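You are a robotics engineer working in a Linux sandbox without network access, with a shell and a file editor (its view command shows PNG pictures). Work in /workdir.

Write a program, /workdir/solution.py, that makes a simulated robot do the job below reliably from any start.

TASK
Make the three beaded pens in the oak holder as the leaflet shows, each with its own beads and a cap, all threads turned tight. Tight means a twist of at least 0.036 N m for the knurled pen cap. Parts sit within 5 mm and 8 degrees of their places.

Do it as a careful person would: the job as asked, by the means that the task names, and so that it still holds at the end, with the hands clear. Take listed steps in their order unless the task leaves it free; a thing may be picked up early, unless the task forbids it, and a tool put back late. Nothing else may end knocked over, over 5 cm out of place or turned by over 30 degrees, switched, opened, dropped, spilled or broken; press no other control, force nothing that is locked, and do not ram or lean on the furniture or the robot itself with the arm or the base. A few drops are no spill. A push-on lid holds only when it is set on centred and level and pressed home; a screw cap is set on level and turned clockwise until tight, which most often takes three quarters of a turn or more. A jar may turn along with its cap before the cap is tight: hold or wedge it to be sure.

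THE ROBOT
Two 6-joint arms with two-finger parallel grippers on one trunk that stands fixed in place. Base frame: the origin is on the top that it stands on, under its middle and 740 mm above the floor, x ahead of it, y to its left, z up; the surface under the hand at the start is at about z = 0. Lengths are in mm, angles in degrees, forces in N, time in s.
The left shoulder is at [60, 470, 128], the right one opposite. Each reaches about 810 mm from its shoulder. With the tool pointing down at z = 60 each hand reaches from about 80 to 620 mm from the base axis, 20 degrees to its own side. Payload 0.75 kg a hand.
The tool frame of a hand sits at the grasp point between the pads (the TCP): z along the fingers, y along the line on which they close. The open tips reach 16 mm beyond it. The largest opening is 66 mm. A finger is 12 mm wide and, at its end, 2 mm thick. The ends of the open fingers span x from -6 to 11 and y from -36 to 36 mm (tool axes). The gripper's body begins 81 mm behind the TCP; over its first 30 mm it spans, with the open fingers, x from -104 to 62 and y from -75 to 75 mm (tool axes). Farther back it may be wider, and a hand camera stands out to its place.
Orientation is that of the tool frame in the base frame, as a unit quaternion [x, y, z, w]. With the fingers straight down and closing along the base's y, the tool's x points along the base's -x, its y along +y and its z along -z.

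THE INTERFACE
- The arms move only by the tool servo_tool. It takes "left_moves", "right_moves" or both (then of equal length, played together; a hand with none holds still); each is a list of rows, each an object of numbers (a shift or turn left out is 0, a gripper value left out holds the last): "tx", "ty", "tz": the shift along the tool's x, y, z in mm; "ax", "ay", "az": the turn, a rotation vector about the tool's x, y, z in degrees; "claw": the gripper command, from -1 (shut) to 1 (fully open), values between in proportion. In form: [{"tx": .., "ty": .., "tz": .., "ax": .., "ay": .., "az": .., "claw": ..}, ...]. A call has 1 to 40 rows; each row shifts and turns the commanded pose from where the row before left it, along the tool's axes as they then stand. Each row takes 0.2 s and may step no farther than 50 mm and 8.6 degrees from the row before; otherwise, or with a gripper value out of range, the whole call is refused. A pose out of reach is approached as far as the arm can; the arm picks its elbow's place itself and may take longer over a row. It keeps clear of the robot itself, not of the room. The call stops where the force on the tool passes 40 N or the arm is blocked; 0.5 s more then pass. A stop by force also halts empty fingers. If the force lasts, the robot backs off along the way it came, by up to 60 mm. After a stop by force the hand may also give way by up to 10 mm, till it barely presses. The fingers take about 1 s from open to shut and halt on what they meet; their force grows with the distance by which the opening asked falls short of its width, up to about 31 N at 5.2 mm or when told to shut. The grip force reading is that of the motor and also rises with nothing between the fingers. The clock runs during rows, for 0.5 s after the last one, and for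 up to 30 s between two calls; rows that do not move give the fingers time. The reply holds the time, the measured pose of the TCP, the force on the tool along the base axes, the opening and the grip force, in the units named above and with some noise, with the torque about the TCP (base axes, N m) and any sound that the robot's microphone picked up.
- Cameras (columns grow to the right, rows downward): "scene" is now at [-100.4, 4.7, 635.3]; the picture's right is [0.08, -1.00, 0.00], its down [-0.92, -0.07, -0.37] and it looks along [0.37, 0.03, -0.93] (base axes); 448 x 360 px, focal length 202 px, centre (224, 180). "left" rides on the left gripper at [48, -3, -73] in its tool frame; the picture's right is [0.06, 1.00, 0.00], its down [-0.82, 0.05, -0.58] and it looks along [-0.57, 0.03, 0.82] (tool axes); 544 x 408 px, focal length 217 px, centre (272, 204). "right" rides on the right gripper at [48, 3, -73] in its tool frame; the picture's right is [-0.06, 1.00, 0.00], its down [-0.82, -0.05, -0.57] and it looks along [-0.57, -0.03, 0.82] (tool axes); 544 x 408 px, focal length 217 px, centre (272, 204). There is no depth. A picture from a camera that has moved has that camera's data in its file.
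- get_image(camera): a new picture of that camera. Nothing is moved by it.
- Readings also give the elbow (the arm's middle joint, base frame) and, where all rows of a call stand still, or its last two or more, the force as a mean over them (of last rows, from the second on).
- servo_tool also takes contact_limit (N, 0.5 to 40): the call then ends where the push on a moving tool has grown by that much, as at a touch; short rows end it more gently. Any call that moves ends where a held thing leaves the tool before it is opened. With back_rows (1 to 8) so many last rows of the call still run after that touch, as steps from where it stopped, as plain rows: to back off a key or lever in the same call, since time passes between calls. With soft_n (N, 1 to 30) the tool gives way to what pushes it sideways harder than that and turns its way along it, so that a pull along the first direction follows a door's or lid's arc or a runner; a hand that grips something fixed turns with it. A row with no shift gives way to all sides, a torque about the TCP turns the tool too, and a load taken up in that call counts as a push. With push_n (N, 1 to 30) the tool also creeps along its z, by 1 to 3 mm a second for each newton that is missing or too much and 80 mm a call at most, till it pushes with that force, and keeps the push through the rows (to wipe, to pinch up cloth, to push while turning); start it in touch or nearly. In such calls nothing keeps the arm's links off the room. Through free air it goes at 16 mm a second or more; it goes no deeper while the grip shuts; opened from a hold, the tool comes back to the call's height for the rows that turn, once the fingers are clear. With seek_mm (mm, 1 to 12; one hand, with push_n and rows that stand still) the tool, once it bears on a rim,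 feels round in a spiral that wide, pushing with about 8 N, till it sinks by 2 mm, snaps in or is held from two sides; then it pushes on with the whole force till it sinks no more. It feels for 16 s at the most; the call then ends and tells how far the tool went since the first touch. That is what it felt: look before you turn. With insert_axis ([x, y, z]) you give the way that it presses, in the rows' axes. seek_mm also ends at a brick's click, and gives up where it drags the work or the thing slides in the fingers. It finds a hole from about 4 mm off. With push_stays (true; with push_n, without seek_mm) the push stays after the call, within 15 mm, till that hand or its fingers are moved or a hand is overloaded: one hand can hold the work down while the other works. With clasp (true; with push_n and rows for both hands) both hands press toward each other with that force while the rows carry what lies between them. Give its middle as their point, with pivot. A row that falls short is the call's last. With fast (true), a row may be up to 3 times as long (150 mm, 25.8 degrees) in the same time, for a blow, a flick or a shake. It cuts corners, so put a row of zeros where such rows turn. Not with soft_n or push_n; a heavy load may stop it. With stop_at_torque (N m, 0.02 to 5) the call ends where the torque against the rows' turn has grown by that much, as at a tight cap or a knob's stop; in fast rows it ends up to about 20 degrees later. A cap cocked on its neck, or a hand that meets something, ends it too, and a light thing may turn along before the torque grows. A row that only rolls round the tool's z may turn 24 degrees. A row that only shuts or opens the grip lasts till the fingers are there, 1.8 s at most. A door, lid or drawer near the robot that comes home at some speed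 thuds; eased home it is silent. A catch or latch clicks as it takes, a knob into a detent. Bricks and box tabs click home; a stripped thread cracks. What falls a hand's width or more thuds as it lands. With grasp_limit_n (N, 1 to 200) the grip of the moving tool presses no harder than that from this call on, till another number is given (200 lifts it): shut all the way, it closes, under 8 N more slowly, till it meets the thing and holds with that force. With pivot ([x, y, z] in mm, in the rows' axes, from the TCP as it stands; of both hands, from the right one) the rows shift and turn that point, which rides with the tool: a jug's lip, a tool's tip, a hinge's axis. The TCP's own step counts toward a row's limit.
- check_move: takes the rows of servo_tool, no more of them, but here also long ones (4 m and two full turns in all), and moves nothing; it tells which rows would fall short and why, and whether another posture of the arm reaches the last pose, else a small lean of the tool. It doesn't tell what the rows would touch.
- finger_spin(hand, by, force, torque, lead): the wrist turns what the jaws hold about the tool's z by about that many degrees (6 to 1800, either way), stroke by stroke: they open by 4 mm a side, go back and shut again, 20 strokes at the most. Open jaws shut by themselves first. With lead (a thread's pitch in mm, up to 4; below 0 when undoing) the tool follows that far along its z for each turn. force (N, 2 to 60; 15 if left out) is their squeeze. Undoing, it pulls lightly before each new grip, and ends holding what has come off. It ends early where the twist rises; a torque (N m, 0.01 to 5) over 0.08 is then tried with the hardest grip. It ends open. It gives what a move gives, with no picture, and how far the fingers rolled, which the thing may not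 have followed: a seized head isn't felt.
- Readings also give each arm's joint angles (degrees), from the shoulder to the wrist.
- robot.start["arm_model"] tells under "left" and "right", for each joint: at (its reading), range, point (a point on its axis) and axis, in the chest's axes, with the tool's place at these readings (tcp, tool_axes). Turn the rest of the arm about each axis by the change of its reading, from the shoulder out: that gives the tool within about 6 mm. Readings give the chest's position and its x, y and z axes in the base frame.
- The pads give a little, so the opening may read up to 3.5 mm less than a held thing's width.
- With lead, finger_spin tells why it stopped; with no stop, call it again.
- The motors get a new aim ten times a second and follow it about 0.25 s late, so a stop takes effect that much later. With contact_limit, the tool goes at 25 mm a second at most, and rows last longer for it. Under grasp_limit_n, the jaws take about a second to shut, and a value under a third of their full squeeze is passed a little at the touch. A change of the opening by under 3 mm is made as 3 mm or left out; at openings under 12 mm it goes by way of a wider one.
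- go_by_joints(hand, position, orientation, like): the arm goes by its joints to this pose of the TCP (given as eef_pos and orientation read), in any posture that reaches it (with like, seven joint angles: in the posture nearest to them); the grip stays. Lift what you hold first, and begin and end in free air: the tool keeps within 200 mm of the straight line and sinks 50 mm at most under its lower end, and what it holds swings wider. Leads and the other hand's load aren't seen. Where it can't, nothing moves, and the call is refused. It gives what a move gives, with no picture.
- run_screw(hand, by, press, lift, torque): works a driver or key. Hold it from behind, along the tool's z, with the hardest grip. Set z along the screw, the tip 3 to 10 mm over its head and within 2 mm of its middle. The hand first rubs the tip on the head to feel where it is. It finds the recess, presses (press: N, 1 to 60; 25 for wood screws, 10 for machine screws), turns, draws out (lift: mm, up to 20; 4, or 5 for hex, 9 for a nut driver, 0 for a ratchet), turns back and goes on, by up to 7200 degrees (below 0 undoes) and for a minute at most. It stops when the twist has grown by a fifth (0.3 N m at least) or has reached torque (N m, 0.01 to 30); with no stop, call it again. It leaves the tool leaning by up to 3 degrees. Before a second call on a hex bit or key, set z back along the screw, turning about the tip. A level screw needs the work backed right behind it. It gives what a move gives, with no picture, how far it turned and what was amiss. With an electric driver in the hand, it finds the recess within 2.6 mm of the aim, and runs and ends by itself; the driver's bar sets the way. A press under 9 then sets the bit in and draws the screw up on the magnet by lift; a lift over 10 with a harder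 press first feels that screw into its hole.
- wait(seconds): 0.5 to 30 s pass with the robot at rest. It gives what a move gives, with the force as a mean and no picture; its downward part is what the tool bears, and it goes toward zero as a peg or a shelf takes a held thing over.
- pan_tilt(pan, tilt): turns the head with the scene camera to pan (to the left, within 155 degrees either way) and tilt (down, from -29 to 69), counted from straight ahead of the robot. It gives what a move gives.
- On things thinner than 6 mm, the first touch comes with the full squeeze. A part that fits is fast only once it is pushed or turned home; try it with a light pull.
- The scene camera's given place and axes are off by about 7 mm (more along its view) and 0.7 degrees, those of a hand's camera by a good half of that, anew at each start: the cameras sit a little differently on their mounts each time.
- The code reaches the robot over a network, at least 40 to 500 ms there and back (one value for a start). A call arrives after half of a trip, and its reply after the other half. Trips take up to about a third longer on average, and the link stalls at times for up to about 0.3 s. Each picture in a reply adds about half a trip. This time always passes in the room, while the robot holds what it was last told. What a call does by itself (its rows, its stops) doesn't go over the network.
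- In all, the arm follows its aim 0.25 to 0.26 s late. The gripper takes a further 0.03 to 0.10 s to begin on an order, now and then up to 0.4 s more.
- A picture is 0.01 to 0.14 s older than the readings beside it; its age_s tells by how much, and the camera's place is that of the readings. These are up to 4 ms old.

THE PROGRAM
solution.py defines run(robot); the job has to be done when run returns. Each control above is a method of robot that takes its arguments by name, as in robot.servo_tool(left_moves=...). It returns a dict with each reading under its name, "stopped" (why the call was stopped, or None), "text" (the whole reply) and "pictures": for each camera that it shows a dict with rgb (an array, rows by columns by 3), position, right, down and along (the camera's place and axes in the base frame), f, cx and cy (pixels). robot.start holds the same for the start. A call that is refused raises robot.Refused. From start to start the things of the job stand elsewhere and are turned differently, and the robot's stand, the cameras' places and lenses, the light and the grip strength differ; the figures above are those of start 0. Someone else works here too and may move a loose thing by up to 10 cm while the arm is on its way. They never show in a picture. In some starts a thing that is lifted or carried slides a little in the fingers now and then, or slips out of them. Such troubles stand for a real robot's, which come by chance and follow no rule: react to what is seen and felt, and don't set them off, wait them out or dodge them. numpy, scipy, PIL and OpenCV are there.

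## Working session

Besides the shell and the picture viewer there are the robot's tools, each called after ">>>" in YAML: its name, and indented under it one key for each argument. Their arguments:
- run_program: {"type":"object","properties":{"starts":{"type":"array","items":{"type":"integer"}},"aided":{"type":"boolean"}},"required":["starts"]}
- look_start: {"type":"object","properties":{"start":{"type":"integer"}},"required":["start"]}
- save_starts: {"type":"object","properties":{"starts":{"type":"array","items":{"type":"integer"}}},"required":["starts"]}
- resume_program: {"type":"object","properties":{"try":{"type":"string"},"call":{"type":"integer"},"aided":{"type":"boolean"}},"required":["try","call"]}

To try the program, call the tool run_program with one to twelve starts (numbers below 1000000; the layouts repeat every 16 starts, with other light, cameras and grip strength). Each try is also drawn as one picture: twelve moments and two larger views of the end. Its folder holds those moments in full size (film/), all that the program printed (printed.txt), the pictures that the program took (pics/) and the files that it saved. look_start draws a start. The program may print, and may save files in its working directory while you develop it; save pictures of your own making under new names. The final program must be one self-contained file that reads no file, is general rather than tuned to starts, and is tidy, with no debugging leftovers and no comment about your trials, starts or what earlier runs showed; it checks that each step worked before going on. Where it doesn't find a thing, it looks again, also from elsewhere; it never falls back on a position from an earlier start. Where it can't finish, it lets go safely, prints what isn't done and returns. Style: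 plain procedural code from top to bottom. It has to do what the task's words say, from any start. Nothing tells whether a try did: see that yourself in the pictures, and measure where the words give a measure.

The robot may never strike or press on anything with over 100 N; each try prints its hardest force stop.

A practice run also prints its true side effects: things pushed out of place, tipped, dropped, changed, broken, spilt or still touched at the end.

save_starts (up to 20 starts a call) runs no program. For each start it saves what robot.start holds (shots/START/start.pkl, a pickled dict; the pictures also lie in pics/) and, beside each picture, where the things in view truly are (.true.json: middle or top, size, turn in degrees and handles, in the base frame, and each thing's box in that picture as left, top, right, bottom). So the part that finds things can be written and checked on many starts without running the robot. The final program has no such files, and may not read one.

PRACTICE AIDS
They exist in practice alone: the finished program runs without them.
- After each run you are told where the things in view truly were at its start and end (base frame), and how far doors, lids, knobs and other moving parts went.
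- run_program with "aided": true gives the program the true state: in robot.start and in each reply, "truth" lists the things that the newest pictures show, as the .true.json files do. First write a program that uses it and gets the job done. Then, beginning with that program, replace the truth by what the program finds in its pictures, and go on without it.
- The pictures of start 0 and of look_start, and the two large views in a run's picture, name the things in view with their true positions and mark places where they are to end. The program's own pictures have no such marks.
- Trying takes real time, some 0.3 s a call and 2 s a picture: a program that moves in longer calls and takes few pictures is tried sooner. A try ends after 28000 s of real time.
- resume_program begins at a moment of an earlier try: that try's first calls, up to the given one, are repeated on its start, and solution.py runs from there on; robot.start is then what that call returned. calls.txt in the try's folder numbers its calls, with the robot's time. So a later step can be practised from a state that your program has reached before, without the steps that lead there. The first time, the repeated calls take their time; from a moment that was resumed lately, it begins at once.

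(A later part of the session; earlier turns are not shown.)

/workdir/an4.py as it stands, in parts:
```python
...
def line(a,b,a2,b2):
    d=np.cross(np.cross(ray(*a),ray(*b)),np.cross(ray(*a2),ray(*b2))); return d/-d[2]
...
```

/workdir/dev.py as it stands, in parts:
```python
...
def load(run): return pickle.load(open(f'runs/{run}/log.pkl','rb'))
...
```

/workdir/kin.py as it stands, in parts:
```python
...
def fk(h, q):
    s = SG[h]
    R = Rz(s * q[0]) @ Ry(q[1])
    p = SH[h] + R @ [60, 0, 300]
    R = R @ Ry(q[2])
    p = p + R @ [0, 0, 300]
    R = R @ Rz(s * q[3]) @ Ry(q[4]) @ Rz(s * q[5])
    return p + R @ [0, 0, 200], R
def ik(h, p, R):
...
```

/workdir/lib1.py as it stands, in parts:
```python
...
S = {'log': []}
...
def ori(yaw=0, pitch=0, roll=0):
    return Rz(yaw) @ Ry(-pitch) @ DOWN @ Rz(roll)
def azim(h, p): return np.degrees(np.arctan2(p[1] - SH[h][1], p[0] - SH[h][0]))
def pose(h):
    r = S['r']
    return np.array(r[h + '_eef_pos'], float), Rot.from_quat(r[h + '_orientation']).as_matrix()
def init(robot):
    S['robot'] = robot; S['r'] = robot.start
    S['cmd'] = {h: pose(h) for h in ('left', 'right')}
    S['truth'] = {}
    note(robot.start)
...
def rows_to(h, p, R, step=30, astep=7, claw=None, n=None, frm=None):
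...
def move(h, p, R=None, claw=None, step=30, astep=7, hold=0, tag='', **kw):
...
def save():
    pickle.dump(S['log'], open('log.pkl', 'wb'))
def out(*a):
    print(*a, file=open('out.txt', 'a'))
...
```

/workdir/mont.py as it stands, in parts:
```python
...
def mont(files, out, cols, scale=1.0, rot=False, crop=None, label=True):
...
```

```bash
cd /workdir && ls && cat kin.py lib1.py
```

```text
an1.py
an2.py
an3.py
an4.py
dev.py
kin.py
lib0.py
lib1.py
mont.py
pics
runs
shots
solution.py
start0
tmp
vis0.py
import numpy as np
from scipy.spatial.transform import Rotation as Rot
def Rz(a):
    c, s = np.cos(np.radians(a)), np.sin(np.radians(a)); return np.array([[c, -s, 0], [s, c, 0], [0, 0, 1.]])
def Ry(a):
    c, s = np.cos(np.radians(a)), np.sin(np.radians(a)); return np.array([[c, 0, s], [0, 1., 0], [-s, 0, c]])
def Rx(a):
    c, s = np.cos(np.radians(a)), np.sin(np.radians(a)); return np.array([[1., 0, 0], [0, c, -s], [0, s, c]])
SH = {'left': np.array([60., 470, 128]), 'right': np.array([60., -470, 128])}
SG = {'left': -1, 'right': 1}
def fk(h, q):
    s = SG[h]
    R = Rz(s * q[0]) @ Ry(q[1])
    p = SH[h] + R @ [60, 0, 300]
    R = R @ Ry(q[2])
    p = p + R @ [0, 0, 300]
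    R = R @ Rz(s * q[3]) @ Ry(q[4]) @ Rz(s * q[5])
    return p + R @ [0, 0, 200], R
def ik(h, p, R):
    s = SG[h]
    w = p - R[:, 2] * 200 - SH[h]
    a = np.degrees(np.arctan2(w[1], w[0])); r = np.hypot(w[0], w[1]); d = np.linalg.norm(w); L = np.hypot(60, 300); off = np.degrees(np.arctan2(60, 300))
    if d > L + 300: return None
    e = np.degrees(np.arccos((d * d - L * L - 300 ** 2) / (2 * L * 300)))
    b = np.degrees(np.arctan2(r, w[2]) - np.arccos((d * d + L * L - 300 ** 2) / (2 * L * d)))
    q1, q2 = b - off, e + off
    M = (Rz(a) @ Ry(q1 + q2)).T @ R
    q4 = np.degrees(np.arccos(np.clip(M[2, 2], -1, 1))); q3 = np.degrees(np.arctan2(M[1, 2], M[0, 2])); q5 = np.degrees(np.arctan2(M[2, 1], -M[2, 0]))
    return np.array([s * a, q1, q2, s * q3, q4, s * q5])
def joints(r, h): return np.array(r[h + '_joint angles'])[[0, 1, 3, 4, 5, 6]]
import cv2, pickle, time
np.set_printoptions(precision=2, suppress=True, linewidth=220)
S = {'log': []}
DOWN = np.diag([-1., 1, -1])
def ori(yaw=0, pitch=0, roll=0):
    return Rz(yaw) @ Ry(-pitch) @ DOWN @ Rz(roll)
def azim(h, p): return np.degrees(np.arctan2(p[1] - SH[h][1], p[0] - SH[h][0]))
def pose(h):
    r = S['r']
    return np.array(r[h + '_eef_pos'], float), Rot.from_quat(r[h + '_orientation']).as_matrix()
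def init(robot):
    S['robot'] = robot; S['r'] = robot.start
    S['cmd'] = {h: pose(h) for h in ('left', 'right')}
    S['truth'] = {}
    note(robot.start)
def note(r):
    t = r.get('truth')
    if t is None: return
    S['rawtruth'] = t
def rows_to(h, p, R, step=30, astep=7, claw=None, n=None, frm=None):
    p0, R0 = frm or S['cmd'][h]
    rv = Rot.from_matrix(R0.T @ R).as_rotvec(degrees=True)
    n = n or max(1, int(np.ceil(max(np.linalg.norm(p - p0) / step, np.linalg.norm(rv) / astep))))
    rows = []
    for i in range(n):
        Ri = R0 @ Rot.from_rotvec(rv * i / n, degrees=True).as_matrix()
        d = Ri.T @ (p - p0) / n
        row = dict(tx=d[0], ty=d[1], tz=d[2], ax=rv[0] / n, ay=rv[1] / n, az=rv[2] / n)
        row = {k: float(v) for k, v in row.items()}
        if claw is not None: row['claw'] = float(claw)
        rows.append(row)
    return rows
def move(h, p, R=None, claw=None, step=30, astep=7, hold=0, tag='', **kw):
    p = np.array(p, float)
    if R is None: R = S['cmd'][h][1]
    rows = rows_to(h, p, R, step, astep, claw) + [{'tx': 0.0}] * hold
    r = S['robot'].servo_tool(**{h + '_moves': rows}, **kw)
    S['r'] = r; S['cmd'][h] = (p, R)
    q, Q = pose(h)
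    qc = ik(h, p, R); qm = ik(h, q, Q)
    out(tag, h, 'to', p, 'err', q - p, 'dq', None if qc is None else qm - qc, 'F', r[h + '_ft_force'], 'T', r[h + '_torque'], 'op', r[h + '_opening'], r[h + '_grip_force'], 't', r['time_s'], r['stopped'] or '')
    S['log'].append(dict(kind='move', h=h, cmd=(p, R), r={k: v for k, v in r.items() if k != 'pictures'}, tag=tag))
    return r
def pic(c, tag=''):
    r = S['robot'].get_image(camera=c)
    note(r)
    S['log'].append(dict(kind='pic', h=c, pic=r['pictures'][c], truth=r.get('truth'), r={k: v for k, v in S['r'].items() if k != 'pictures'}, tag=tag))
    return r
def save():
    pickle.dump(S['log'], open('log.pkl', 'wb'))
def out(*a):
    print(*a, file=open('out.txt', 'a'))
def truth(name):
    return [t for t in S['rawtruth'] if name in t['name']]
```

```bash
cd /workdir && cat vis0.py dev.py mont.py && sed -n '/^def run/,$p' solution.py
```

```text
from kin import *
import cv2
from scipy.optimize import least_squares
from scipy import ndimage
def rv(v): return Rot.from_rotvec(v, degrees=True).as_matrix()
def project(cam, P):
    Q = (np.asarray(P, float) - cam['p']) @ cam['R']
    return Q[..., :2] / np.maximum(Q[..., 2:], 1) * cam['f'] + cam['c']
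def mkcam(pic):
    R = np.array([pic['right'], pic['down'], pic['along']]).T
    return dict(p=np.array(pic['position'], float), R=Rot.from_matrix(R).as_matrix(), f=pic['f'], c=np.array([pic['cx'], pic['cy']]) - .5)
def white(rgb):
    g = rgb[::4, ::4].reshape(-1, 3).astype(np.float32); g = g[g.max(1) < 250]
    g = g[g.min(1) > np.percentile(g.min(1), 70)]
    w = np.median(g / g.mean(1, keepdims=True), 0)
    return w
def sample(m, uv):
    uv = np.asarray(uv, np.float32)
    return ndimage.map_coordinates(m, [uv[..., 1], uv[..., 0]], order=1, mode='nearest')
def find_edges(m, uv, n, reach, least):
    """m falls along n"""
    t = np.arange(-reach - 1.5, reach + 1.6, .5)
    tang = n[:, ::-1] * [1, -1]
    prof = np.mean([sample(m, (uv + k * tang)[:, None] + t[None, :, None] * n[:, None]) for k in (-.7, 0, .7)], 0)
    g = prof[:, :-4] - prof[:, 4:]; t = t[2:-2]
    k = np.argmax(g[:, 1:-1] * np.exp(-.5 * (t[1:-1] / reach) ** 2), 1) + 1
    i = np.arange(len(k)); a, b, c = g[i, k - 1], g[i, k], g[i, k + 1]
    d = t[k] + .25 * np.clip((a - c) / np.minimum(a - 2 * b + c, -1e-6), -2, 2)
    return uv + d[:, None] * n, b > least
HD = dict(L=95., W=35., H=45., pitch=60., r=6.7, sx=80., s0=-31., s1=-25.)
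def seg(a, b, inside, n):
    a, b = np.array(a, float), np.array(b, float)
    P = a + np.linspace(.06, .94, n)[:, None] * (b - a)
    return P, np.tile((b - a) / np.linalg.norm(b - a), (n, 1)), np.tile(np.array(inside, float), (n, 1))
def holder_edges(eye, D=HD):
    L, W, H = D['L'], D['W'], D['H']
    E = []
    corners = [(-L, -W), (L, -W), (L, W), (-L, W)]
    normals = [(0, -1), (1, 0), (0, 1), (-1, 0)]
    seen = [np.dot(eye[:2] - np.array(c), n) > 0 for c, n in zip(corners, normals)]
    for k in range(4):
        a, b = corners[k], corners[(k + 1) % 4]
        z = 0 if seen[k] else H
        E.append(('wood',) + seg((*a, z), (*b, z), (0, 0, H / 2), 16 if k % 2 == 0 else 8))
        if seen[k] != seen[k - 1]: E.append(('wood',) + seg((*a, 0), (*a, H), (0, 0, H / 2), 5))
    mid = (0, (D['s0'] + D['s1']) / 2, H)
    for y in (D['s0'], D['s1']): E.append(('red',) + seg((-D['sx'], y, H), (D['sx'], y, H), mid, 12))
    for x in (-D['sx'], D['sx']): E.append(('red',) + seg((x, D['s0'] + 2, H), (x, D['s1'] - 2, H), mid, 2))
    a = np.arange(14) * np.pi / 7
    for k in (-1, 0, 1):
        c = np.array([k * D['pitch'], 0, H])
        E.append(('dark', c + D['r'] * np.c_[np.cos(a), np.sin(a), 0 * a], np.c_[-np.sin(a), np.cos(a), 0 * a], np.tile(c, (14, 1))))
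    return np.concatenate([[e[0]] * len(e[1]) for e in E]), *[np.concatenate([e[k] for e in E]) for k in (1, 2, 3)]
def maps(im):
    R, G, B = im[..., 0], im[..., 1], im[..., 2]
    lvl = np.percentile(im[::4, ::4].mean(2), 85)
    return dict(wood=(R - B) / lvl / .35, red=(R - 2 * G + B) / lvl / .5, dark=-R / lvl / .4)
def fit_holder(cam, M, free, reaches=(16, 8, 4, 2, 2)):
    """cam in the holder frame"""
    cam = dict(cam); c0 = dict(cam); x = np.zeros(6)
    def at(x): return dict(c0, p=c0['p'] + x[:3], R=rv(x[3:]) @ c0['R'])
    if reaches[0] > 10:
        best = None
        wood = np.where(free, np.clip(cv2.morphologyEx(M['wood'], cv2.MORPH_OPEN, np.ones((7, 7))), 0, .8) - .4, 0).astype(np.float32)
        box = np.array([(a, b, c) for a in (-95, 95) for b in (-35, 35) for c in (0, 45)])
        t = np.zeros(wood.shape, np.float32); cv2.fillConvexPoly(t, cv2.convexHull(project(cam, box).astype(np.int32)), 1)
        sc = cv2.matchTemplate(np.pad(wood, 50), t, cv2.TM_CCORR)
        sh = np.array(np.unravel_index(sc.argmax(), sc.shape))[::-1] - 50
        d = (np.array([0, 0, 30]) - cam['p']) @ cam['R'][:, 2]
        x[:3] = -cam['R'][:, :2] @ sh * d / cam['f']
    for reach in reaches:
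        cam = at(x)
        kind, P, T, I = holder_edges(cam['p'])
        uv = project(cam, P); t = project(cam, P + T * .1) - uv
        n = t[:, ::-1] * [1, -1] / np.linalg.norm(t, axis=1, keepdims=True)
        n *= np.sign(((uv - project(cam, I)) * n).sum(1))[:, None]
        ok = (uv > 3).all(1) & (uv < np.array(free.shape[::-1]) - 4).all(1) & (sample(free.astype(np.float32), uv) > .99)
        e = uv.copy()
        for k in M:
            i = kind == k
            e[i], good = find_edges(M[k], uv[i], n[i], reach, .15); ok[i] &= good
        if reach > 10: ok &= kind == 'wood'
        o = least_squares(lambda x: np.r_[((project(at(x), P[ok]) - e[ok]) * n[ok]).sum(1) / (reach / 6), x[:3] / 20, x[3:] / 5], x, loss='cauchy')
        x = o.x
    return at(x), dict(kind=kind[ok], P=P[ok], e=e[ok], n=n[ok], res=o.fun[:-6] * reach / 6)
import pickle, cv2, numpy as np
from mont import mont
np.set_printoptions(precision=2,suppress=True,linewidth=220)
def load(run): return pickle.load(open(f'runs/{run}/log.pkl','rb'))
def pics(run,tag=None,h=None): return [e for e in load(run) if e['kind']=='pic' and (tag is None or e['tag']==tag) and (h is None or e['h']==h)]
def bgr(e,g=1.): return (255*(e['pic']['rgb']/255.)**g).astype(np.uint8)[...,::-1].copy()
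import sys, cv2, numpy as np
def mont(files, out, cols, scale=1.0, rot=False, crop=None, label=True):
    ims=[]
    for f in files:
        im=cv2.imread(f) if isinstance(f,str) else f
        if crop: im=im[crop[1]:crop[3],crop[0]:crop[2]]
        if rot: im=im[::-1,::-1].copy()
        if scale!=1: im=cv2.resize(im,None,fx=scale,fy=scale,interpolation=cv2.INTER_CUBIC)
        if label and isinstance(f,str): cv2.putText(im,'/'.join(f.split('/')[-3:]).replace('/pics','')[-34:],(2,12),0,0.45,(0,255,255),1)
        ims.append(im)
    h=max(i.shape[0] for i in ims); w=max(i.shape[1] for i in ims)
    rows=(len(ims)+cols-1)//cols
    M=np.zeros((rows*h,cols*w,3),np.uint8)
    for k,i in enumerate(ims):
        M[k//cols*h:k//cols*h+i.shape[0],k%cols*w:k%cols*w+i.shape[1]]=i
    cv2.imwrite(out,M)
if __name__=='__main__':
    import argparse
    a=argparse.ArgumentParser(); a.add_argument('files',nargs='+'); a.add_argument('-o',default='tmp/m.png'); a.add_argument('-c',type=int,default=3); a.add_argument('-s',type=float,default=1); a.add_argument('-r',action='store_true'); a.add_argument('-k',type=int,nargs=4)
    a=a.parse_args(); mont(a.files,a.o,a.c,a.s,a.r,a.k)
def run(robot):
    init(robot)
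    rng = np.random.default_rng(3)
    h = 'right'; move('left', [250, 330, 260], ori(-35))
    p0 = np.array([280., -20, 200]); R = ori(azim(h, p0))
    move(h, p0, R)
    qc = ik(h, p0, R)
    for name, ks, rep in (('A', [2, -1.7, 1.4, -1.2, 1, -.8, .6, 0], 1), ('B', [1.6, -1.4, 1.2, -1, .8, -.6, 0], 2), ('C', [3, -2.5, 2, -1.6, 1.3, -1, .7, -.4, 0], 1), ('D', [1.5, -1.4, 1.3, -1.2, 1.1, -1, .9, -.8, .7, -.6, .5, -.3, 0], 1)):
        for trial in range(5):
            t = p0 + rng.uniform(-6, 6, 3); qt = ik(h, t, R)
            es = []
            for it in range(3):
                new = qc + qt - qread(h)
                sendq(h, [new + k * BAND for k in ks for _ in range(rep)], qc); qc = new
                es.append(pose(h)[0] - t)
            S['r'] = robot.wait(seconds=2)
            out(name, *es, 'wait', pose(h)[0] - t, qc - qread(h))
    for gain in (.7, 1.):
        lead = np.zeros(6)
        for trial in range(6):
            t = p0 + rng.uniform(-6, 6, 3); qt = ik(h, t, R)
            es = []
            for it in range(4):
                q0 = qread(h); e = qt - q0
                want = gain * BAND * np.clip(e / .06, -1, 1)
                new = qc + e + want - lead
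                sendq(h, [new, new, new, new - want], qc); qc = new - want
                lead = np.clip(lead + e - lead - (qread(h) - q0), -BAND, BAND)
                es.append(pose(h)[0] - t)
            S['r'] = robot.wait(seconds=2)
            out('play', gain, *es, 'wait', pose(h)[0] - t)
```

View /workdir/start0/pics/000_scene.png

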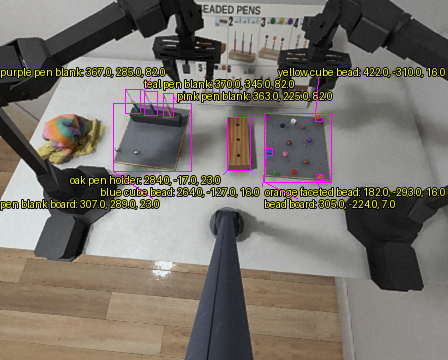

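```bash
cd /workdir && ls shots/0 shots/0/pics runs; python3 - <<'E'
import json,glob
seen={}
for f in sorted(glob.glob('shots/0/pics/*.true.json')):
    d=json.load(open(f))
    for t in (d if isinstance(d,list) else d.get('things',[])):
        seen[t['name']+str(t.get('centre'))]=t
for t in seen.values(): print({k:v for k,v in t.items() if k!='box'})
E
python3 mont.py -r -c 2 -s 1.5 -o tmp/m.png shots/0/pics/000_left.png shots/0/pics/000_right.png
```

```text
runs:
002_start1
003_start0
004_start0
004_start14
004_start9
005_start0
005_start11
005_start14
006_start9
007_start9

shots/0:
pics
start.pkl

shots/0/pics:
000_left.json
000_left.png
000_left.true.json
000_right.json
000_right.png
000_right.true.json
000_scene.json
000_scene.png
000_scene.true.json
{'name': 'oak pen holder', 'centre': [284.0, -17.0, 23.0], 'size': [190.0, 70.0, 45.0], 'yaw': -175.0, 'tilt': 0, 'foot_top_z': [0.0, 45.0]}
{'name': 'pink pen blank', 'centre': [363.0, 225.0, 82.0], 'size': [12.0, 12.0, 138.0], 'yaw': -94.0, 'tilt': 0, 'foot_top_z': [13.0, 151.0]}
{'name': 'purple round bead', 'centre': [323.0, -270.0, 16.0], 'size': [18.0, 18.0, 16.0], 'yaw': 143.0, 'tilt': 0, 'foot_top_z': [8.0, 24.0]}
{'name': 'white cube bead', 'centre': [396.0, -215.0, 16.0], 'size': [16.0, 16.0, 16.0], 'yaw': -116.0, 'tilt': 0, 'foot_top_z': [8.0, 24.0]}
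{'name': 'orange faceted bead', 'centre': [182.0, -293.0, 16.0], 'size': [20.0, 17.0, 16.0], 'yaw': 152.0, 'tilt': 0, 'foot_top_z': [8.0, 24.0]}
{'name': 'teal pen blank', 'centre': [370.0, 345.0, 82.0], 'size': [12.0, 12.0, 138.0], 'yaw': -94.0, 'tilt': 0, 'foot_top_z': [13.0, 151.0]}
{'name': 'yellow cube bead', 'centre': [422.0, -310.0, 16.0], 'size': [16.0, 16.0, 16.0], 'yaw': -155.0, 'tilt': 0, 'foot_top_z': [8.0, 24.0]}
{'name': 'black round bead', 'centre': [377.0, -176.0, 16.0], 'size': [18.0, 18.0, 16.0], 'yaw': -142.0, 'tilt': 0, 'foot_top_z': [8.0, 24.0]}
{'name': 'purple pen blank', 'centre': [367.0, 285.0, 82.0], 'size': [12.0, 12.0, 138.0], 'yaw': -94.0, 'tilt': 0, 'foot_top_z': [13.0, 151.0]}
{'name': 'pink round bead', 'centre': [258.0, -182.0, 16.0], 'size': [18.0, 18.0, 16.0], 'yaw': 67.0, 'tilt': 0, 'foot_top_z': [8.0, 24.0]}
{'name': 'blue cube bead', 'centre': [264.0, -127.0, 16.0], 'size': [16.0, 16.0, 16.0], 'yaw': 49.0, 'tilt': 0, 'foot_top_z': [8.0, 24.0]}
{'name': 'brown round bead', 'centre': [305.0, -196.0, 16.0], 'size': [18.0, 18.0, 16.0], 'yaw': -90.0, 'tilt': 0, 'foot_top_z': [8.0, 24.0]}
{'name': 'bead board', 'centre': [305.0, -224.0, 7.0], 'size': [220.0, 260.0, 14.0], 'yaw': -90.0, 'tilt': 0, 'foot_top_z': [0.0, 14.0]}
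{'name': 'brown round bead', 'centre': [375.0, -252.0, 16.0], 'size': [18.0, 18.0, 16.0], 'yaw': -90.0, 'tilt': 0, 'foot_top_z': [8.0, 24.0]}
{'name': 'brown round bead', 'centre': [235.0, -251.0, 16.0], 'size': [18.0, 18.0, 16.0], 'yaw': -90.0, 'tilt': 0, 'foot_top_z': [8.0, 24.0]}
{'name': 'pen blank board', 'centre': [307.0, 289.0, 23.0], 'size': [220.0, 260.0, 46.0], 'yaw': -94.0, 'tilt': 0, 'foot_top_z': [0.0, 46.0]}
```

View /workdir/tmp/m.png

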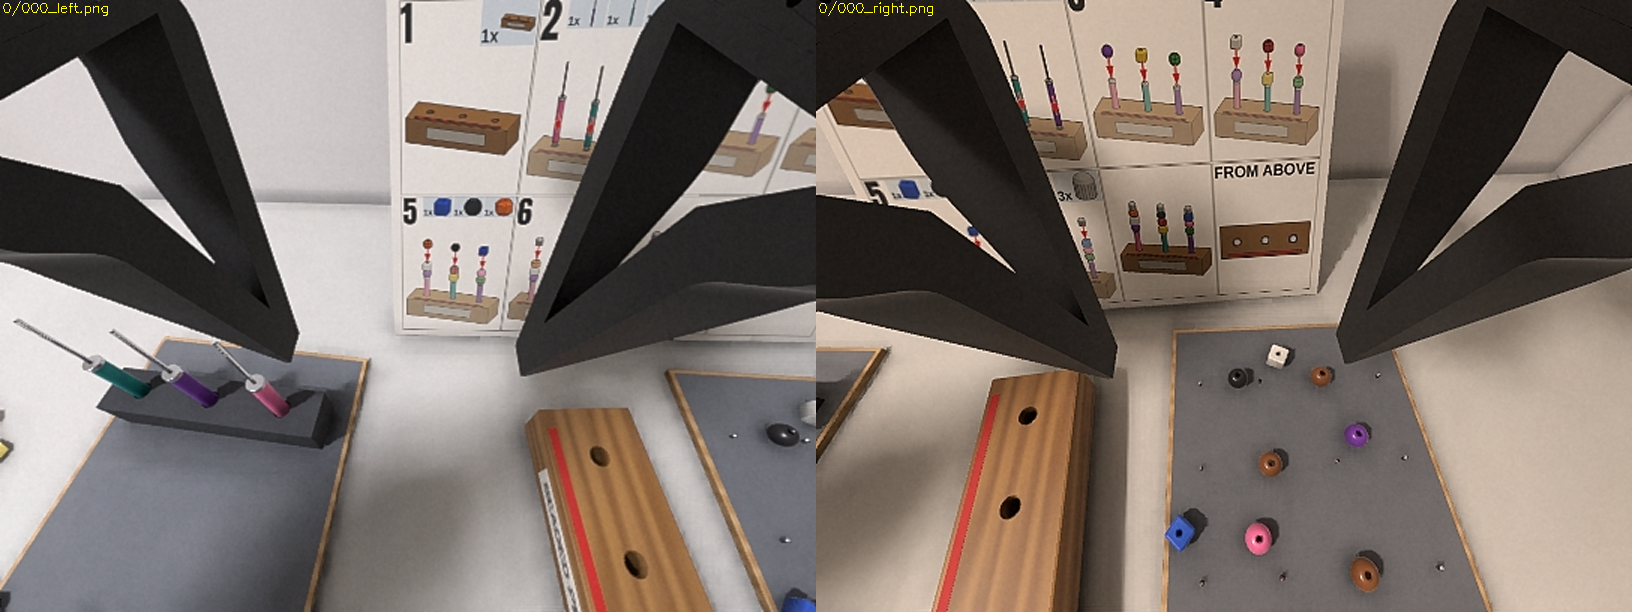

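```bash
cd /workdir && cat > tab.py <<'E'
import json,glob,numpy as np
def things(s):
    seen={}
    for f in sorted(glob.glob(f'shots/{s}/pics/*.true.json')):
        d=json.load(open(f))
        for t in (d if isinstance(d,list) else d.get('things',[])):
            seen[t['name']+str(t.get('centre'))]=t
    return list(seen.values())
if __name__=='__main__':
  for s in range(16):
    T=things(s)
    H=[t for t in T if 'holder' in t['name']][0]
    a=np.radians(H['yaw']); c=np.array(H['centre'][:2])
    holes=[c+k*60*np.array([np.cos(a),np.sin(a)]) for k in(-1,0,1)]
    print(s,'H',c,H['yaw'],'dL',[int(np.linalg.norm(p-[60,470])) for p in holes],'dR',[int(np.linalg.norm(p-[60,-470])) for p in holes],
      'odd',[(t['name'].split()[0][:3]+t['name'].split()[1][:1],int(t['tilt'])) for t in T if 'bead' in t['name'] and t['tilt']!=0], 'caps',[(int(t['centre'][0]),int(t['centre'][1]),int(t['centre'][2]),int(t['tilt'])) for t in T if 'cap' in t['name']], len([t for t in T if t['name'].endswith('bead')]))
E
python3 tab.py
```

```text
0 H [284. -17.] -175.0 dL [559, 536, 518] dR [538, 505, 476] odd [] caps [] 10
1 H [346.  15.] 55.0 dL [563, 537, 517] dR [503, 563, 622] odd [] caps [(197, 250, 16, 0), (177, 298, 7, 90)] 9
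2 H [271. -31.] 178.0 dL [571, 543, 521] dR [514, 487, 466] odd [] caps [(254, 242, 16, 0), (258, 178, 16, 0)] 9
3 H [321.  45.] 169.0 dL [541, 498, 460] dR [596, 577, 563] odd [('redf', 180)] caps [(121, 339, 7, 90)] 11
4 H [380.  21.] 155.0 dL [604, 551, 500] dR [597, 586, 580] odd [('blar', 180)] caps [(255, 305, 16, 0)] 8
5 H [333. -11.] -41.0 dL [496, 553, 609] dR [547, 534, 526] odd [('yelc', 90), ('pinr', 180)] caps [(269, 157, 16, 0), (244, 265, 16, 0)] 9
6 H [370.  -7.] 61.0 dL [599, 568, 543] dR [497, 557, 617] odd [('redf', 90)] caps [(246, 306, 16, 0), (211, 348, 8, 0)] 7
7 H [314. -65.] -160.0 dL [600, 592, 589] dR [526, 478, 432] odd [('yelc', 90), ('redf', 90)] caps [(241, 156, 16, 0), (282, 164, 16, 0), (241, 281, 16, 0)] 8
8 H [283.  47.] -174.0 dL [503, 478, 459] dR [594, 563, 536] odd [('purr', 140), ('redf', 90), ('bluc', 90)] caps [(263, 260, 16, 0)] 11
9 H [283. -85.] 26.0 dL [605, 598, 596] dR [396, 444, 495] odd [('bluc', 90)] caps [] 11
10 H [258.  94.] -139.0 dL [415, 424, 442] dR [650, 597, 546] odd [] caps [(215, 435, 16, 0)] 11
11 H [300.  75.] -58.0 dL [402, 462, 522] dR [631, 595, 563] odd [('pinr', 180)] caps [(284, 266, 16, 0)] 9
12 H [327.  53.] -23.0 dL [446, 495, 545] dR [586, 587, 594] odd [('whic', 90)] caps [(217, 356, 16, 0), (221, 409, 16, 0)] 10
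13 H [383.  60.] -36.0 dL [464, 521, 579] dR [628, 620, 618] odd [('purr', 120), ('yelc', 90), ('pinr', 180)] caps [(250, 290, 16, 0)] 8
14 H [261.  51.] -45.0 dL [408, 464, 521] dR [585, 558, 536] odd [] caps [(247, 287, 16, 0), (231, 204, 16, 0), (279, 384, 16, 0)] 9
15 H [403.  31.] -10.0 dL [514, 557, 603] dR [584, 607, 634] odd [('blar', 180)] caps [(230, 375, 16, 0), (259, 423, 16, 0)] 9
```

```bash
cd /workdir && cat kin.py lib1.py > solution.py && cat >> solution.py <<'E'
BAND = np.array([.3,.65,.55,.15,.2,.3])
def qread(h): return ik(h, *pose(h))
def sendq(h, qs, **kw):
    rows = []
    for q in qs:
        p, R = fk(h, q); rows += rows_to(h, p, R, n=1); S['cmd'][h] = (p, R)
    S['r'] = S['robot'].servo_tool(**{h + '_moves': rows}, **kw)
    S['log'].append(dict(kind='q', qs=np.array(qs), q=qread(h), t=S['r']['time_s'], F=S['r'][h+'_ft_force'], T=S['r'][h+'_torque']))
def gbj(h, p, R):
    S['r'] = S['robot'].go_by_joints(hand=h, position=[float(x) for x in p], orientation=[float(x) for x in Rot.from_matrix(R).as_quat()])
    S['cmd'][h] = (p, R)
    out('gbj', pose(h)[0] - p, qread(h) - ik(h, p, R), S['r']['time_s'])
def run(robot):
    init(robot)
    rng = np.random.default_rng(3)
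    h = 'right'; move('left', [250, 330, 260], ori(-35))
    for p0 in (np.array([280., -250, 100]), np.array([280., -20, 160])):
        R = ori(azim(h, p0))
        gbj(h, p0, R)
        out(S['r']['text'])
        qc = ik(h, p0, R)
        sendq(h, [qc]); out(qread(h) - qc, S['r']['time_s'])
        for k in range(8):
            S['r'] = robot.wait(seconds=4); out('wait', qread(h) - qc, S['r'][h+'_ft_force'], S['r']['time_s'])
        sendq(h, [qc])
        for k in range(70):
            c = qread(h) + BAND * rng.uniform(-1.6, 1.6, 6) + .15 * (qc - qread(h))
            for j in range(rng.integers(1, 3)): sendq(h, [c] * int(rng.choice([1, 3, 6])))
        out(S['r']['text'])
    out(robot.check_move(right_moves=[dict(tz=1.)])['text'])
    save()
E
```

```text
(no output)
```

>>> run_program:
  starts: [0,9]
  aided: true

```text
start 0: the program ran to its end; ended at 429 s after 232 calls; force stops 0; side effects: none; picture: runs/008_start0/film.png
truly, at the start (base frame, mm): oak pen holder middle [284.0, -17.0, 23.0], turned -175.0 degrees; pink pen blank middle [363.0, 225.0, 82.0], turned -94.0 degrees; purple round bead middle [323.0, -270.0, 16.0], turned 143.0 degrees; white cube bead middle [396.0, -215.0, 16.0], turned -116.0 degrees; orange faceted bead middle [182.0, -293.0, 16.0], turned 152.0 degrees; teal pen blank middle [370.0, 345.0, 82.0], turned -94.0 degrees; yellow cube bead middle [422.0, -310.0, 16.0], turned -155.0 degrees; black round bead middle [377.0, -176.0, 16.0], turned -142.0 degrees; purple pen blank middle [367.0, 285.0, 82.0], turned -94.0 degrees; pink round bead middle [258.0, -182.0, 16.0], turned 67.0 degrees; blue cube bead middle [264.0, -127.0, 16.0], turned 49.0 degrees; brown round bead middle [305.0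, -196.0, 16.0], turned -90.0 degrees; bead board middle [305.0, -224.0, 7.0], turned -90.0 degrees; brown round bead middle [375.0, -252.0, 16.0], turned -90.0 degrees; brown round bead middle [235.0, -251.0, 16.0], turned -90.0 degrees; pen blank board middle [307.0, 289.0, 23.0], turned -94.0 degrees
truly, at the end (base frame, mm): oak pen holder middle [284.0, -17.0, 23.0], turned -175.0 degrees; pink pen blank middle [363.0, 225.0, 82.0], turned -94.0 degrees; white cube bead middle [396.0, -215.0, 16.0], turned -116.0 degrees; orange faceted bead middle [182.0, -293.0, 16.0], turned 152.0 degrees; teal pen blank middle [370.0, 345.0, 82.0], turned -94.0 degrees; black round bead middle [377.0, -176.0, 16.0], turned -142.0 degrees; purple pen blank middle [367.0, 285.0, 82.0], turned -94.0 degrees; blue cube bead middle [264.0, -127.0, 16.0], turned 49.0 degrees; bead board middle [305.0, -224.0, 7.0], turned -90.0 degrees; pen blank board middle [307.0, 289.0, 23.0], turned -94.0 degrees; beaded pen leaflet middle [563.0, -59.0, 133.0], turned -88.0 degrees; yellow tie-dyed t-shirt middle [256.0, 571.0, 34.0], its own corners (two of the hem, then the upper outer ends) [[336.0, 579.0, 2.0], [264.0, 568.0, 1.0], [207.0, 669.0, 1.0], [311.0, 495.0, 1.0]], the middle of its top edge [168.0, 595.0, 8.0], 20% lying open

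start 9: the program ran to its end; ended at 345 s after 232 calls; force stops 0; side effects: none; picture: runs/008_start9/film.png
truly, at the start (base frame, mm): oak pen holder middle [283.0, -85.0, 23.0], turned 26.0 degrees; pink pen blank middle [405.0, 120.0, 82.0], turned -90.0 degrees; purple round bead middle [343.0, -436.0, 16.0], turned -73.0 degrees; white cube bead middle [379.0, -392.0, 16.0], turned 64.0 degrees; teal pen blank middle [405.0, 240.0, 82.0], turned -90.0 degrees; yellow cube bead middle [312.0, -294.0, 16.0], turned 175.0 degrees; red faceted bead middle [246.0, -399.0, 16.0], turned -13.0 degrees; black round bead middle [469.0, -425.0, 16.0], turned 80.0 degrees; purple pen blank middle [405.0, 180.0, 82.0], turned -90.0 degrees; green faceted bead middle [281.0, -473.0, 8.0], turned 164.0 degrees; pink round bead middle [471.0, -233.0, 16.0], turned -32.0 degrees; blue cube bead middle [499.0, -368.0, 8.0], turned -101.0 degrees; pen blank board middle [345.0, 180.0, 23.0], turned -90.0 degrees; brown round bead middle [415.0, -357.0, 16.0], turned -90.0 degrees; brown round bead middle [345.0, -302.0, 16.0], turned -90.0 degrees; brown round bead middle [275.0, -357.0, 16.0], turned -90.0 degrees
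truly, at the end (base frame, mm): oak pen holder middle [283.0, -85.0, 23.0], turned 26.0 degrees; pink pen blank middle [405.0, 120.0, 82.0], turned -90.0 degrees; teal pen blank middle [405.0, 240.0, 82.0], turned -90.0 degrees; purple pen blank middle [405.0, 180.0, 82.0], turned -90.0 degrees; knurled pen cap middle [242.0, 192.0, 16.0], turned -18.0 degrees; knurled pen cap middle [243.0, 131.0, 16.0], turned -39.0 degrees; pen blank board middle [345.0, 180.0, 23.0], turned -90.0 degrees; yellow tie-dyed t-shirt middle [306.0, 471.0, 34.0], its own corners (two of the hem, then the upper outer ends) [[385.0, 479.0, 2.0], [314.0, 468.0, 1.0], [257.0, 569.0, 1.0], [360.0, 395.0, 1.0]], the middle of its top edge [218.0, 495.0, 8.0], 20% lying open; bead board middle [345.0, -330.0, 7.0], turned -90.0 degrees; beaded pen leaflet middle [613.0, -29.0, 133.0], turned -89.0 degrees
```

```bash
cd /workdir && cat runs/008_start0/out.txt | cut -c1-260 | head -50; grep -E "^(gbj|wait)" runs/008_start9/out.txt
```

```text
 left to [250. 330. 260.] err [ 0.7 -1.  -0.5] dq [-0.08 -0.32  0.35  0.21 -0.83  0.13] F [4.0, -3.8, 4.6] T [0.01, -0.15, 0.12] op 66.0 0.2 t 2.4 
gbj [-1.4  0.6 -6.1] [ 0.33  1.39 -0.3  -0.11  0.45  0.35] 4.4
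time_s: 4.4
left_eef_pos: [249.7, 329.9, 259.5]
left_orientation: [0.3, 0.954, -0.003, 0.004]
left_ft_force: [2.5, -3.1, 2.0]
left_torque: [-0.01, -0.08, 0.08]
left_opening: 66.0
left_grip_force: 0.0
left_joint angles: [36.3, -23.3, 0.0, 107.2, 0.2, 95.6, 1.3]
left_elbow: [8.0, 507.9, 427.1]
right_eef_pos: [278.6, -249.4, 93.9]
right_orientation: [-0.383, 0.924, -0.006, -0.012]
right_ft_force: [5.8, 6.5, 0.0]
right_torque: [-0.08, 0.05, -0.13]
right_opening: 66.0
right_grip_force: 0.1
right_joint angles: [45.3, -2.1, 0.0, 119.2, -0.1, 64.5, 0.3]
right_elbow: [94.1, -435.8, 429.9]
chest position: [-0.1, 0.1, 128.0]
chest axes: [[1.0, 0.0, 0.0], [0.0, 1.0, 0.0], [0.0, 0.0, 1.0]]
head pan, tilt: [4.6, 68.1]
[ 0.31  1.34 -0.21 -0.11  0.4   0.33] 5.5
wait [ 0.28  1.22 -0.02 -0.11  0.33  0.3 ] [4.6, 5.5, -0.8] 10.5
wait [ 0.24  1.16  0.05 -0.11  0.32  0.26] [3.3, 4.6, -1.2] 15.5
wait [ 0.22  1.11  0.08 -0.11  0.34  0.25] [2.0, 4.2, 0.0] 20.4
wait [ 0.2   1.08  0.1  -0.11  0.35  0.33] [2.1, 2.8, -1.7] 25.4
wait [ 0.12  0.97  0.21 -0.05  0.21  0.22] [1.8, 3.1, -1.7] 30.4
wait [ 0.11  0.95  0.21 -0.05  0.22  0.21] [1.2, 3.1, -2.0] 35.4
wait [ 0.08  0.87  0.24 -0.05  0.28  0.18] [0.6, 1.1, -1.4] 40.4
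wait [ 0.07  0.87  0.21 -0.05  0.3   0.17] [1.8, 0.2, -0.8] 45.3
time_s: 214.8
left_eef_pos: [248.6, 331.2, 259.4]
left_orientation: [0.301, 0.954, -0.004, 0.003]
left_ft_force: [0.0, 0.2, -0.7]
left_mean force: [-0.15, -0.06, 0.03]
left_torque: [0.01, 0.01, -0.02]
left_opening: 66.0
left_grip_force: 0.2
left_joint angles: [36.1, -23.7, 0.0, 107.5, 0.3, 95.7, 1.1]
left_elbow: [7.0, 508.9, 427.0]
right_eef_pos: [272.0, -262.2, 70.7]
right_orientation: [-0.385, 0.922, -0.023, -0.041]
right_ft_force: [2.1, -0.5, -1.2]
right_mean force: [1.93, 0.51, -1.57]
right_torque: [0.1, -0.04, 0.02]
right_opening: 66.0
right_grip_force: 0.1
right_joint angles: [44.9, 0.2, 0.0, 121.7, -0.7, 63.5, -0.2]
right_elbow: [103.1, -427.0, 427.9]
gbj [ 0.3 -1.3 -1.3] [-0.06  0.2   0.05 -0.25  0.1   0.64] 4.3
wait [-0.07  0.32  0.16 -0.04  0.03  0.28] [-0.7, -0.1, 1.6] 9.6
wait [-0.11  0.36  0.2   0.01  0.05  0.22] [-0.8, 0.7, 2.0] 14.2
wait [-0.1   0.31  0.3   0.01  0.    0.23] [0.5, -0.4, 1.2] 18.8
wait [-0.11  0.3   0.38  0.01 -0.06  0.22] [-0.7, -1.3, 1.3] 23.4
wait [-0.07  0.39  0.32 -0.06  0.06  0.29] [-0.2, 0.0, 1.2] 27.9
wait [-0.07  0.36  0.35 -0.06  0.05  0.29] [-1.1, -0.9, 0.3] 32.5
wait [-0.07  0.36  0.4  -0.06  0.01  0.29] [-0.7, -1.2, 0.3] 37.1
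wait [-0.1   0.43  0.34 -0.01  0.1   0.13] [-0.8, 0.1, 0.8] 41.7
gbj [ 0.2 -4.  -9.8] [-0.21  0.23  1.5  -0.04 -0.49 -0.11] 174.8
wait [-0.19  0.28  1.32 -0.   -0.52 -0.1 ] [-5.3, -9.6, -3.0] 180.1
wait [-0.17  0.36  1.17 -0.   -0.46 -0.08] [-5.0, -10.6, -3.2] 184.7
wait [-0.16  0.41  1.1  -0.   -0.43 -0.07] [-4.9, -8.4, -1.7] 189.3
wait [-0.15  0.48  1.01 -0.   -0.4  -0.05] [-2.5, -6.3, -0.8] 193.9
wait [-0.13  0.51  0.97 -0.   -0.4  -0.19] [-1.7, -5.6, -0.4] 198.5
wait [-0.14  0.52  0.99 -0.   -0.43 -0.2 ] [-2.3, -4.9, -0.8] 203.0
wait [-0.13  0.54  0.99 -0.   -0.45 -0.19] [-1.9, -3.7, -0.7] 207.6
wait [-0.12  0.56  1.   -0.   -0.48 -0.18] [-1.3, -3.5, -0.4] 212.2
```

```bash
cd /workdir && cat > an5.py <<'E'
from dev import *
def scat(xs,ys,cs,rng,size=300,title=''):
    im=np.full((size,size,3),255,np.uint8)
    f=lambda v:int((v/rng*.5+.5)*size)
    cv2.line(im,(0,size//2),(size,size//2),(200,200,200)); cv2.line(im,(size//2,0),(size//2,size),(200,200,200)); cv2.line(im,(0,size),(size,0),(200,200,200))
    for x,y,c in zip(xs,ys,cs): cv2.circle(im,(f(x),size-f(y)),2,c,-1)
    cv2.putText(im,title+' +-%.1f'%rng,(3,12),0,.45,(0,0,0)); cv2.rectangle(im,(0,0),(size-1,size-1),(0,0,0))
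    return im
ims=[]
for run in ('008_start0','008_start9'):
    L=[e for e in load(run) if e['kind']=='q']
    half=len(L)//2
    brk=[i for i in range(1,len(L)) if np.abs(L[i]['q']-L[i-1]['q']).max()>5][0]
    for seg in (L[2:brk],L[brk+2:]):
        x=np.array([b['qs'][-1]-a['q'] for a,b in zip(seg,seg[1:])]); y=np.array([b['qs'][-1]-b['q'] for b in seg[1:]])
        cs=[{1:(0,0,255),3:(0,160,0),6:(255,0,0)}[len(b['qs'])] for b in seg[1:]]
        for j in range(6): ims.append(scat(x[:,j],y[:,j],cs,[.7,1.6,1.6,.5,.8,.8][j],260,f'J{j}'))
mont(ims,'tmp/m.png',6)
E
python3 an5.py
```

```text
(no output)
```

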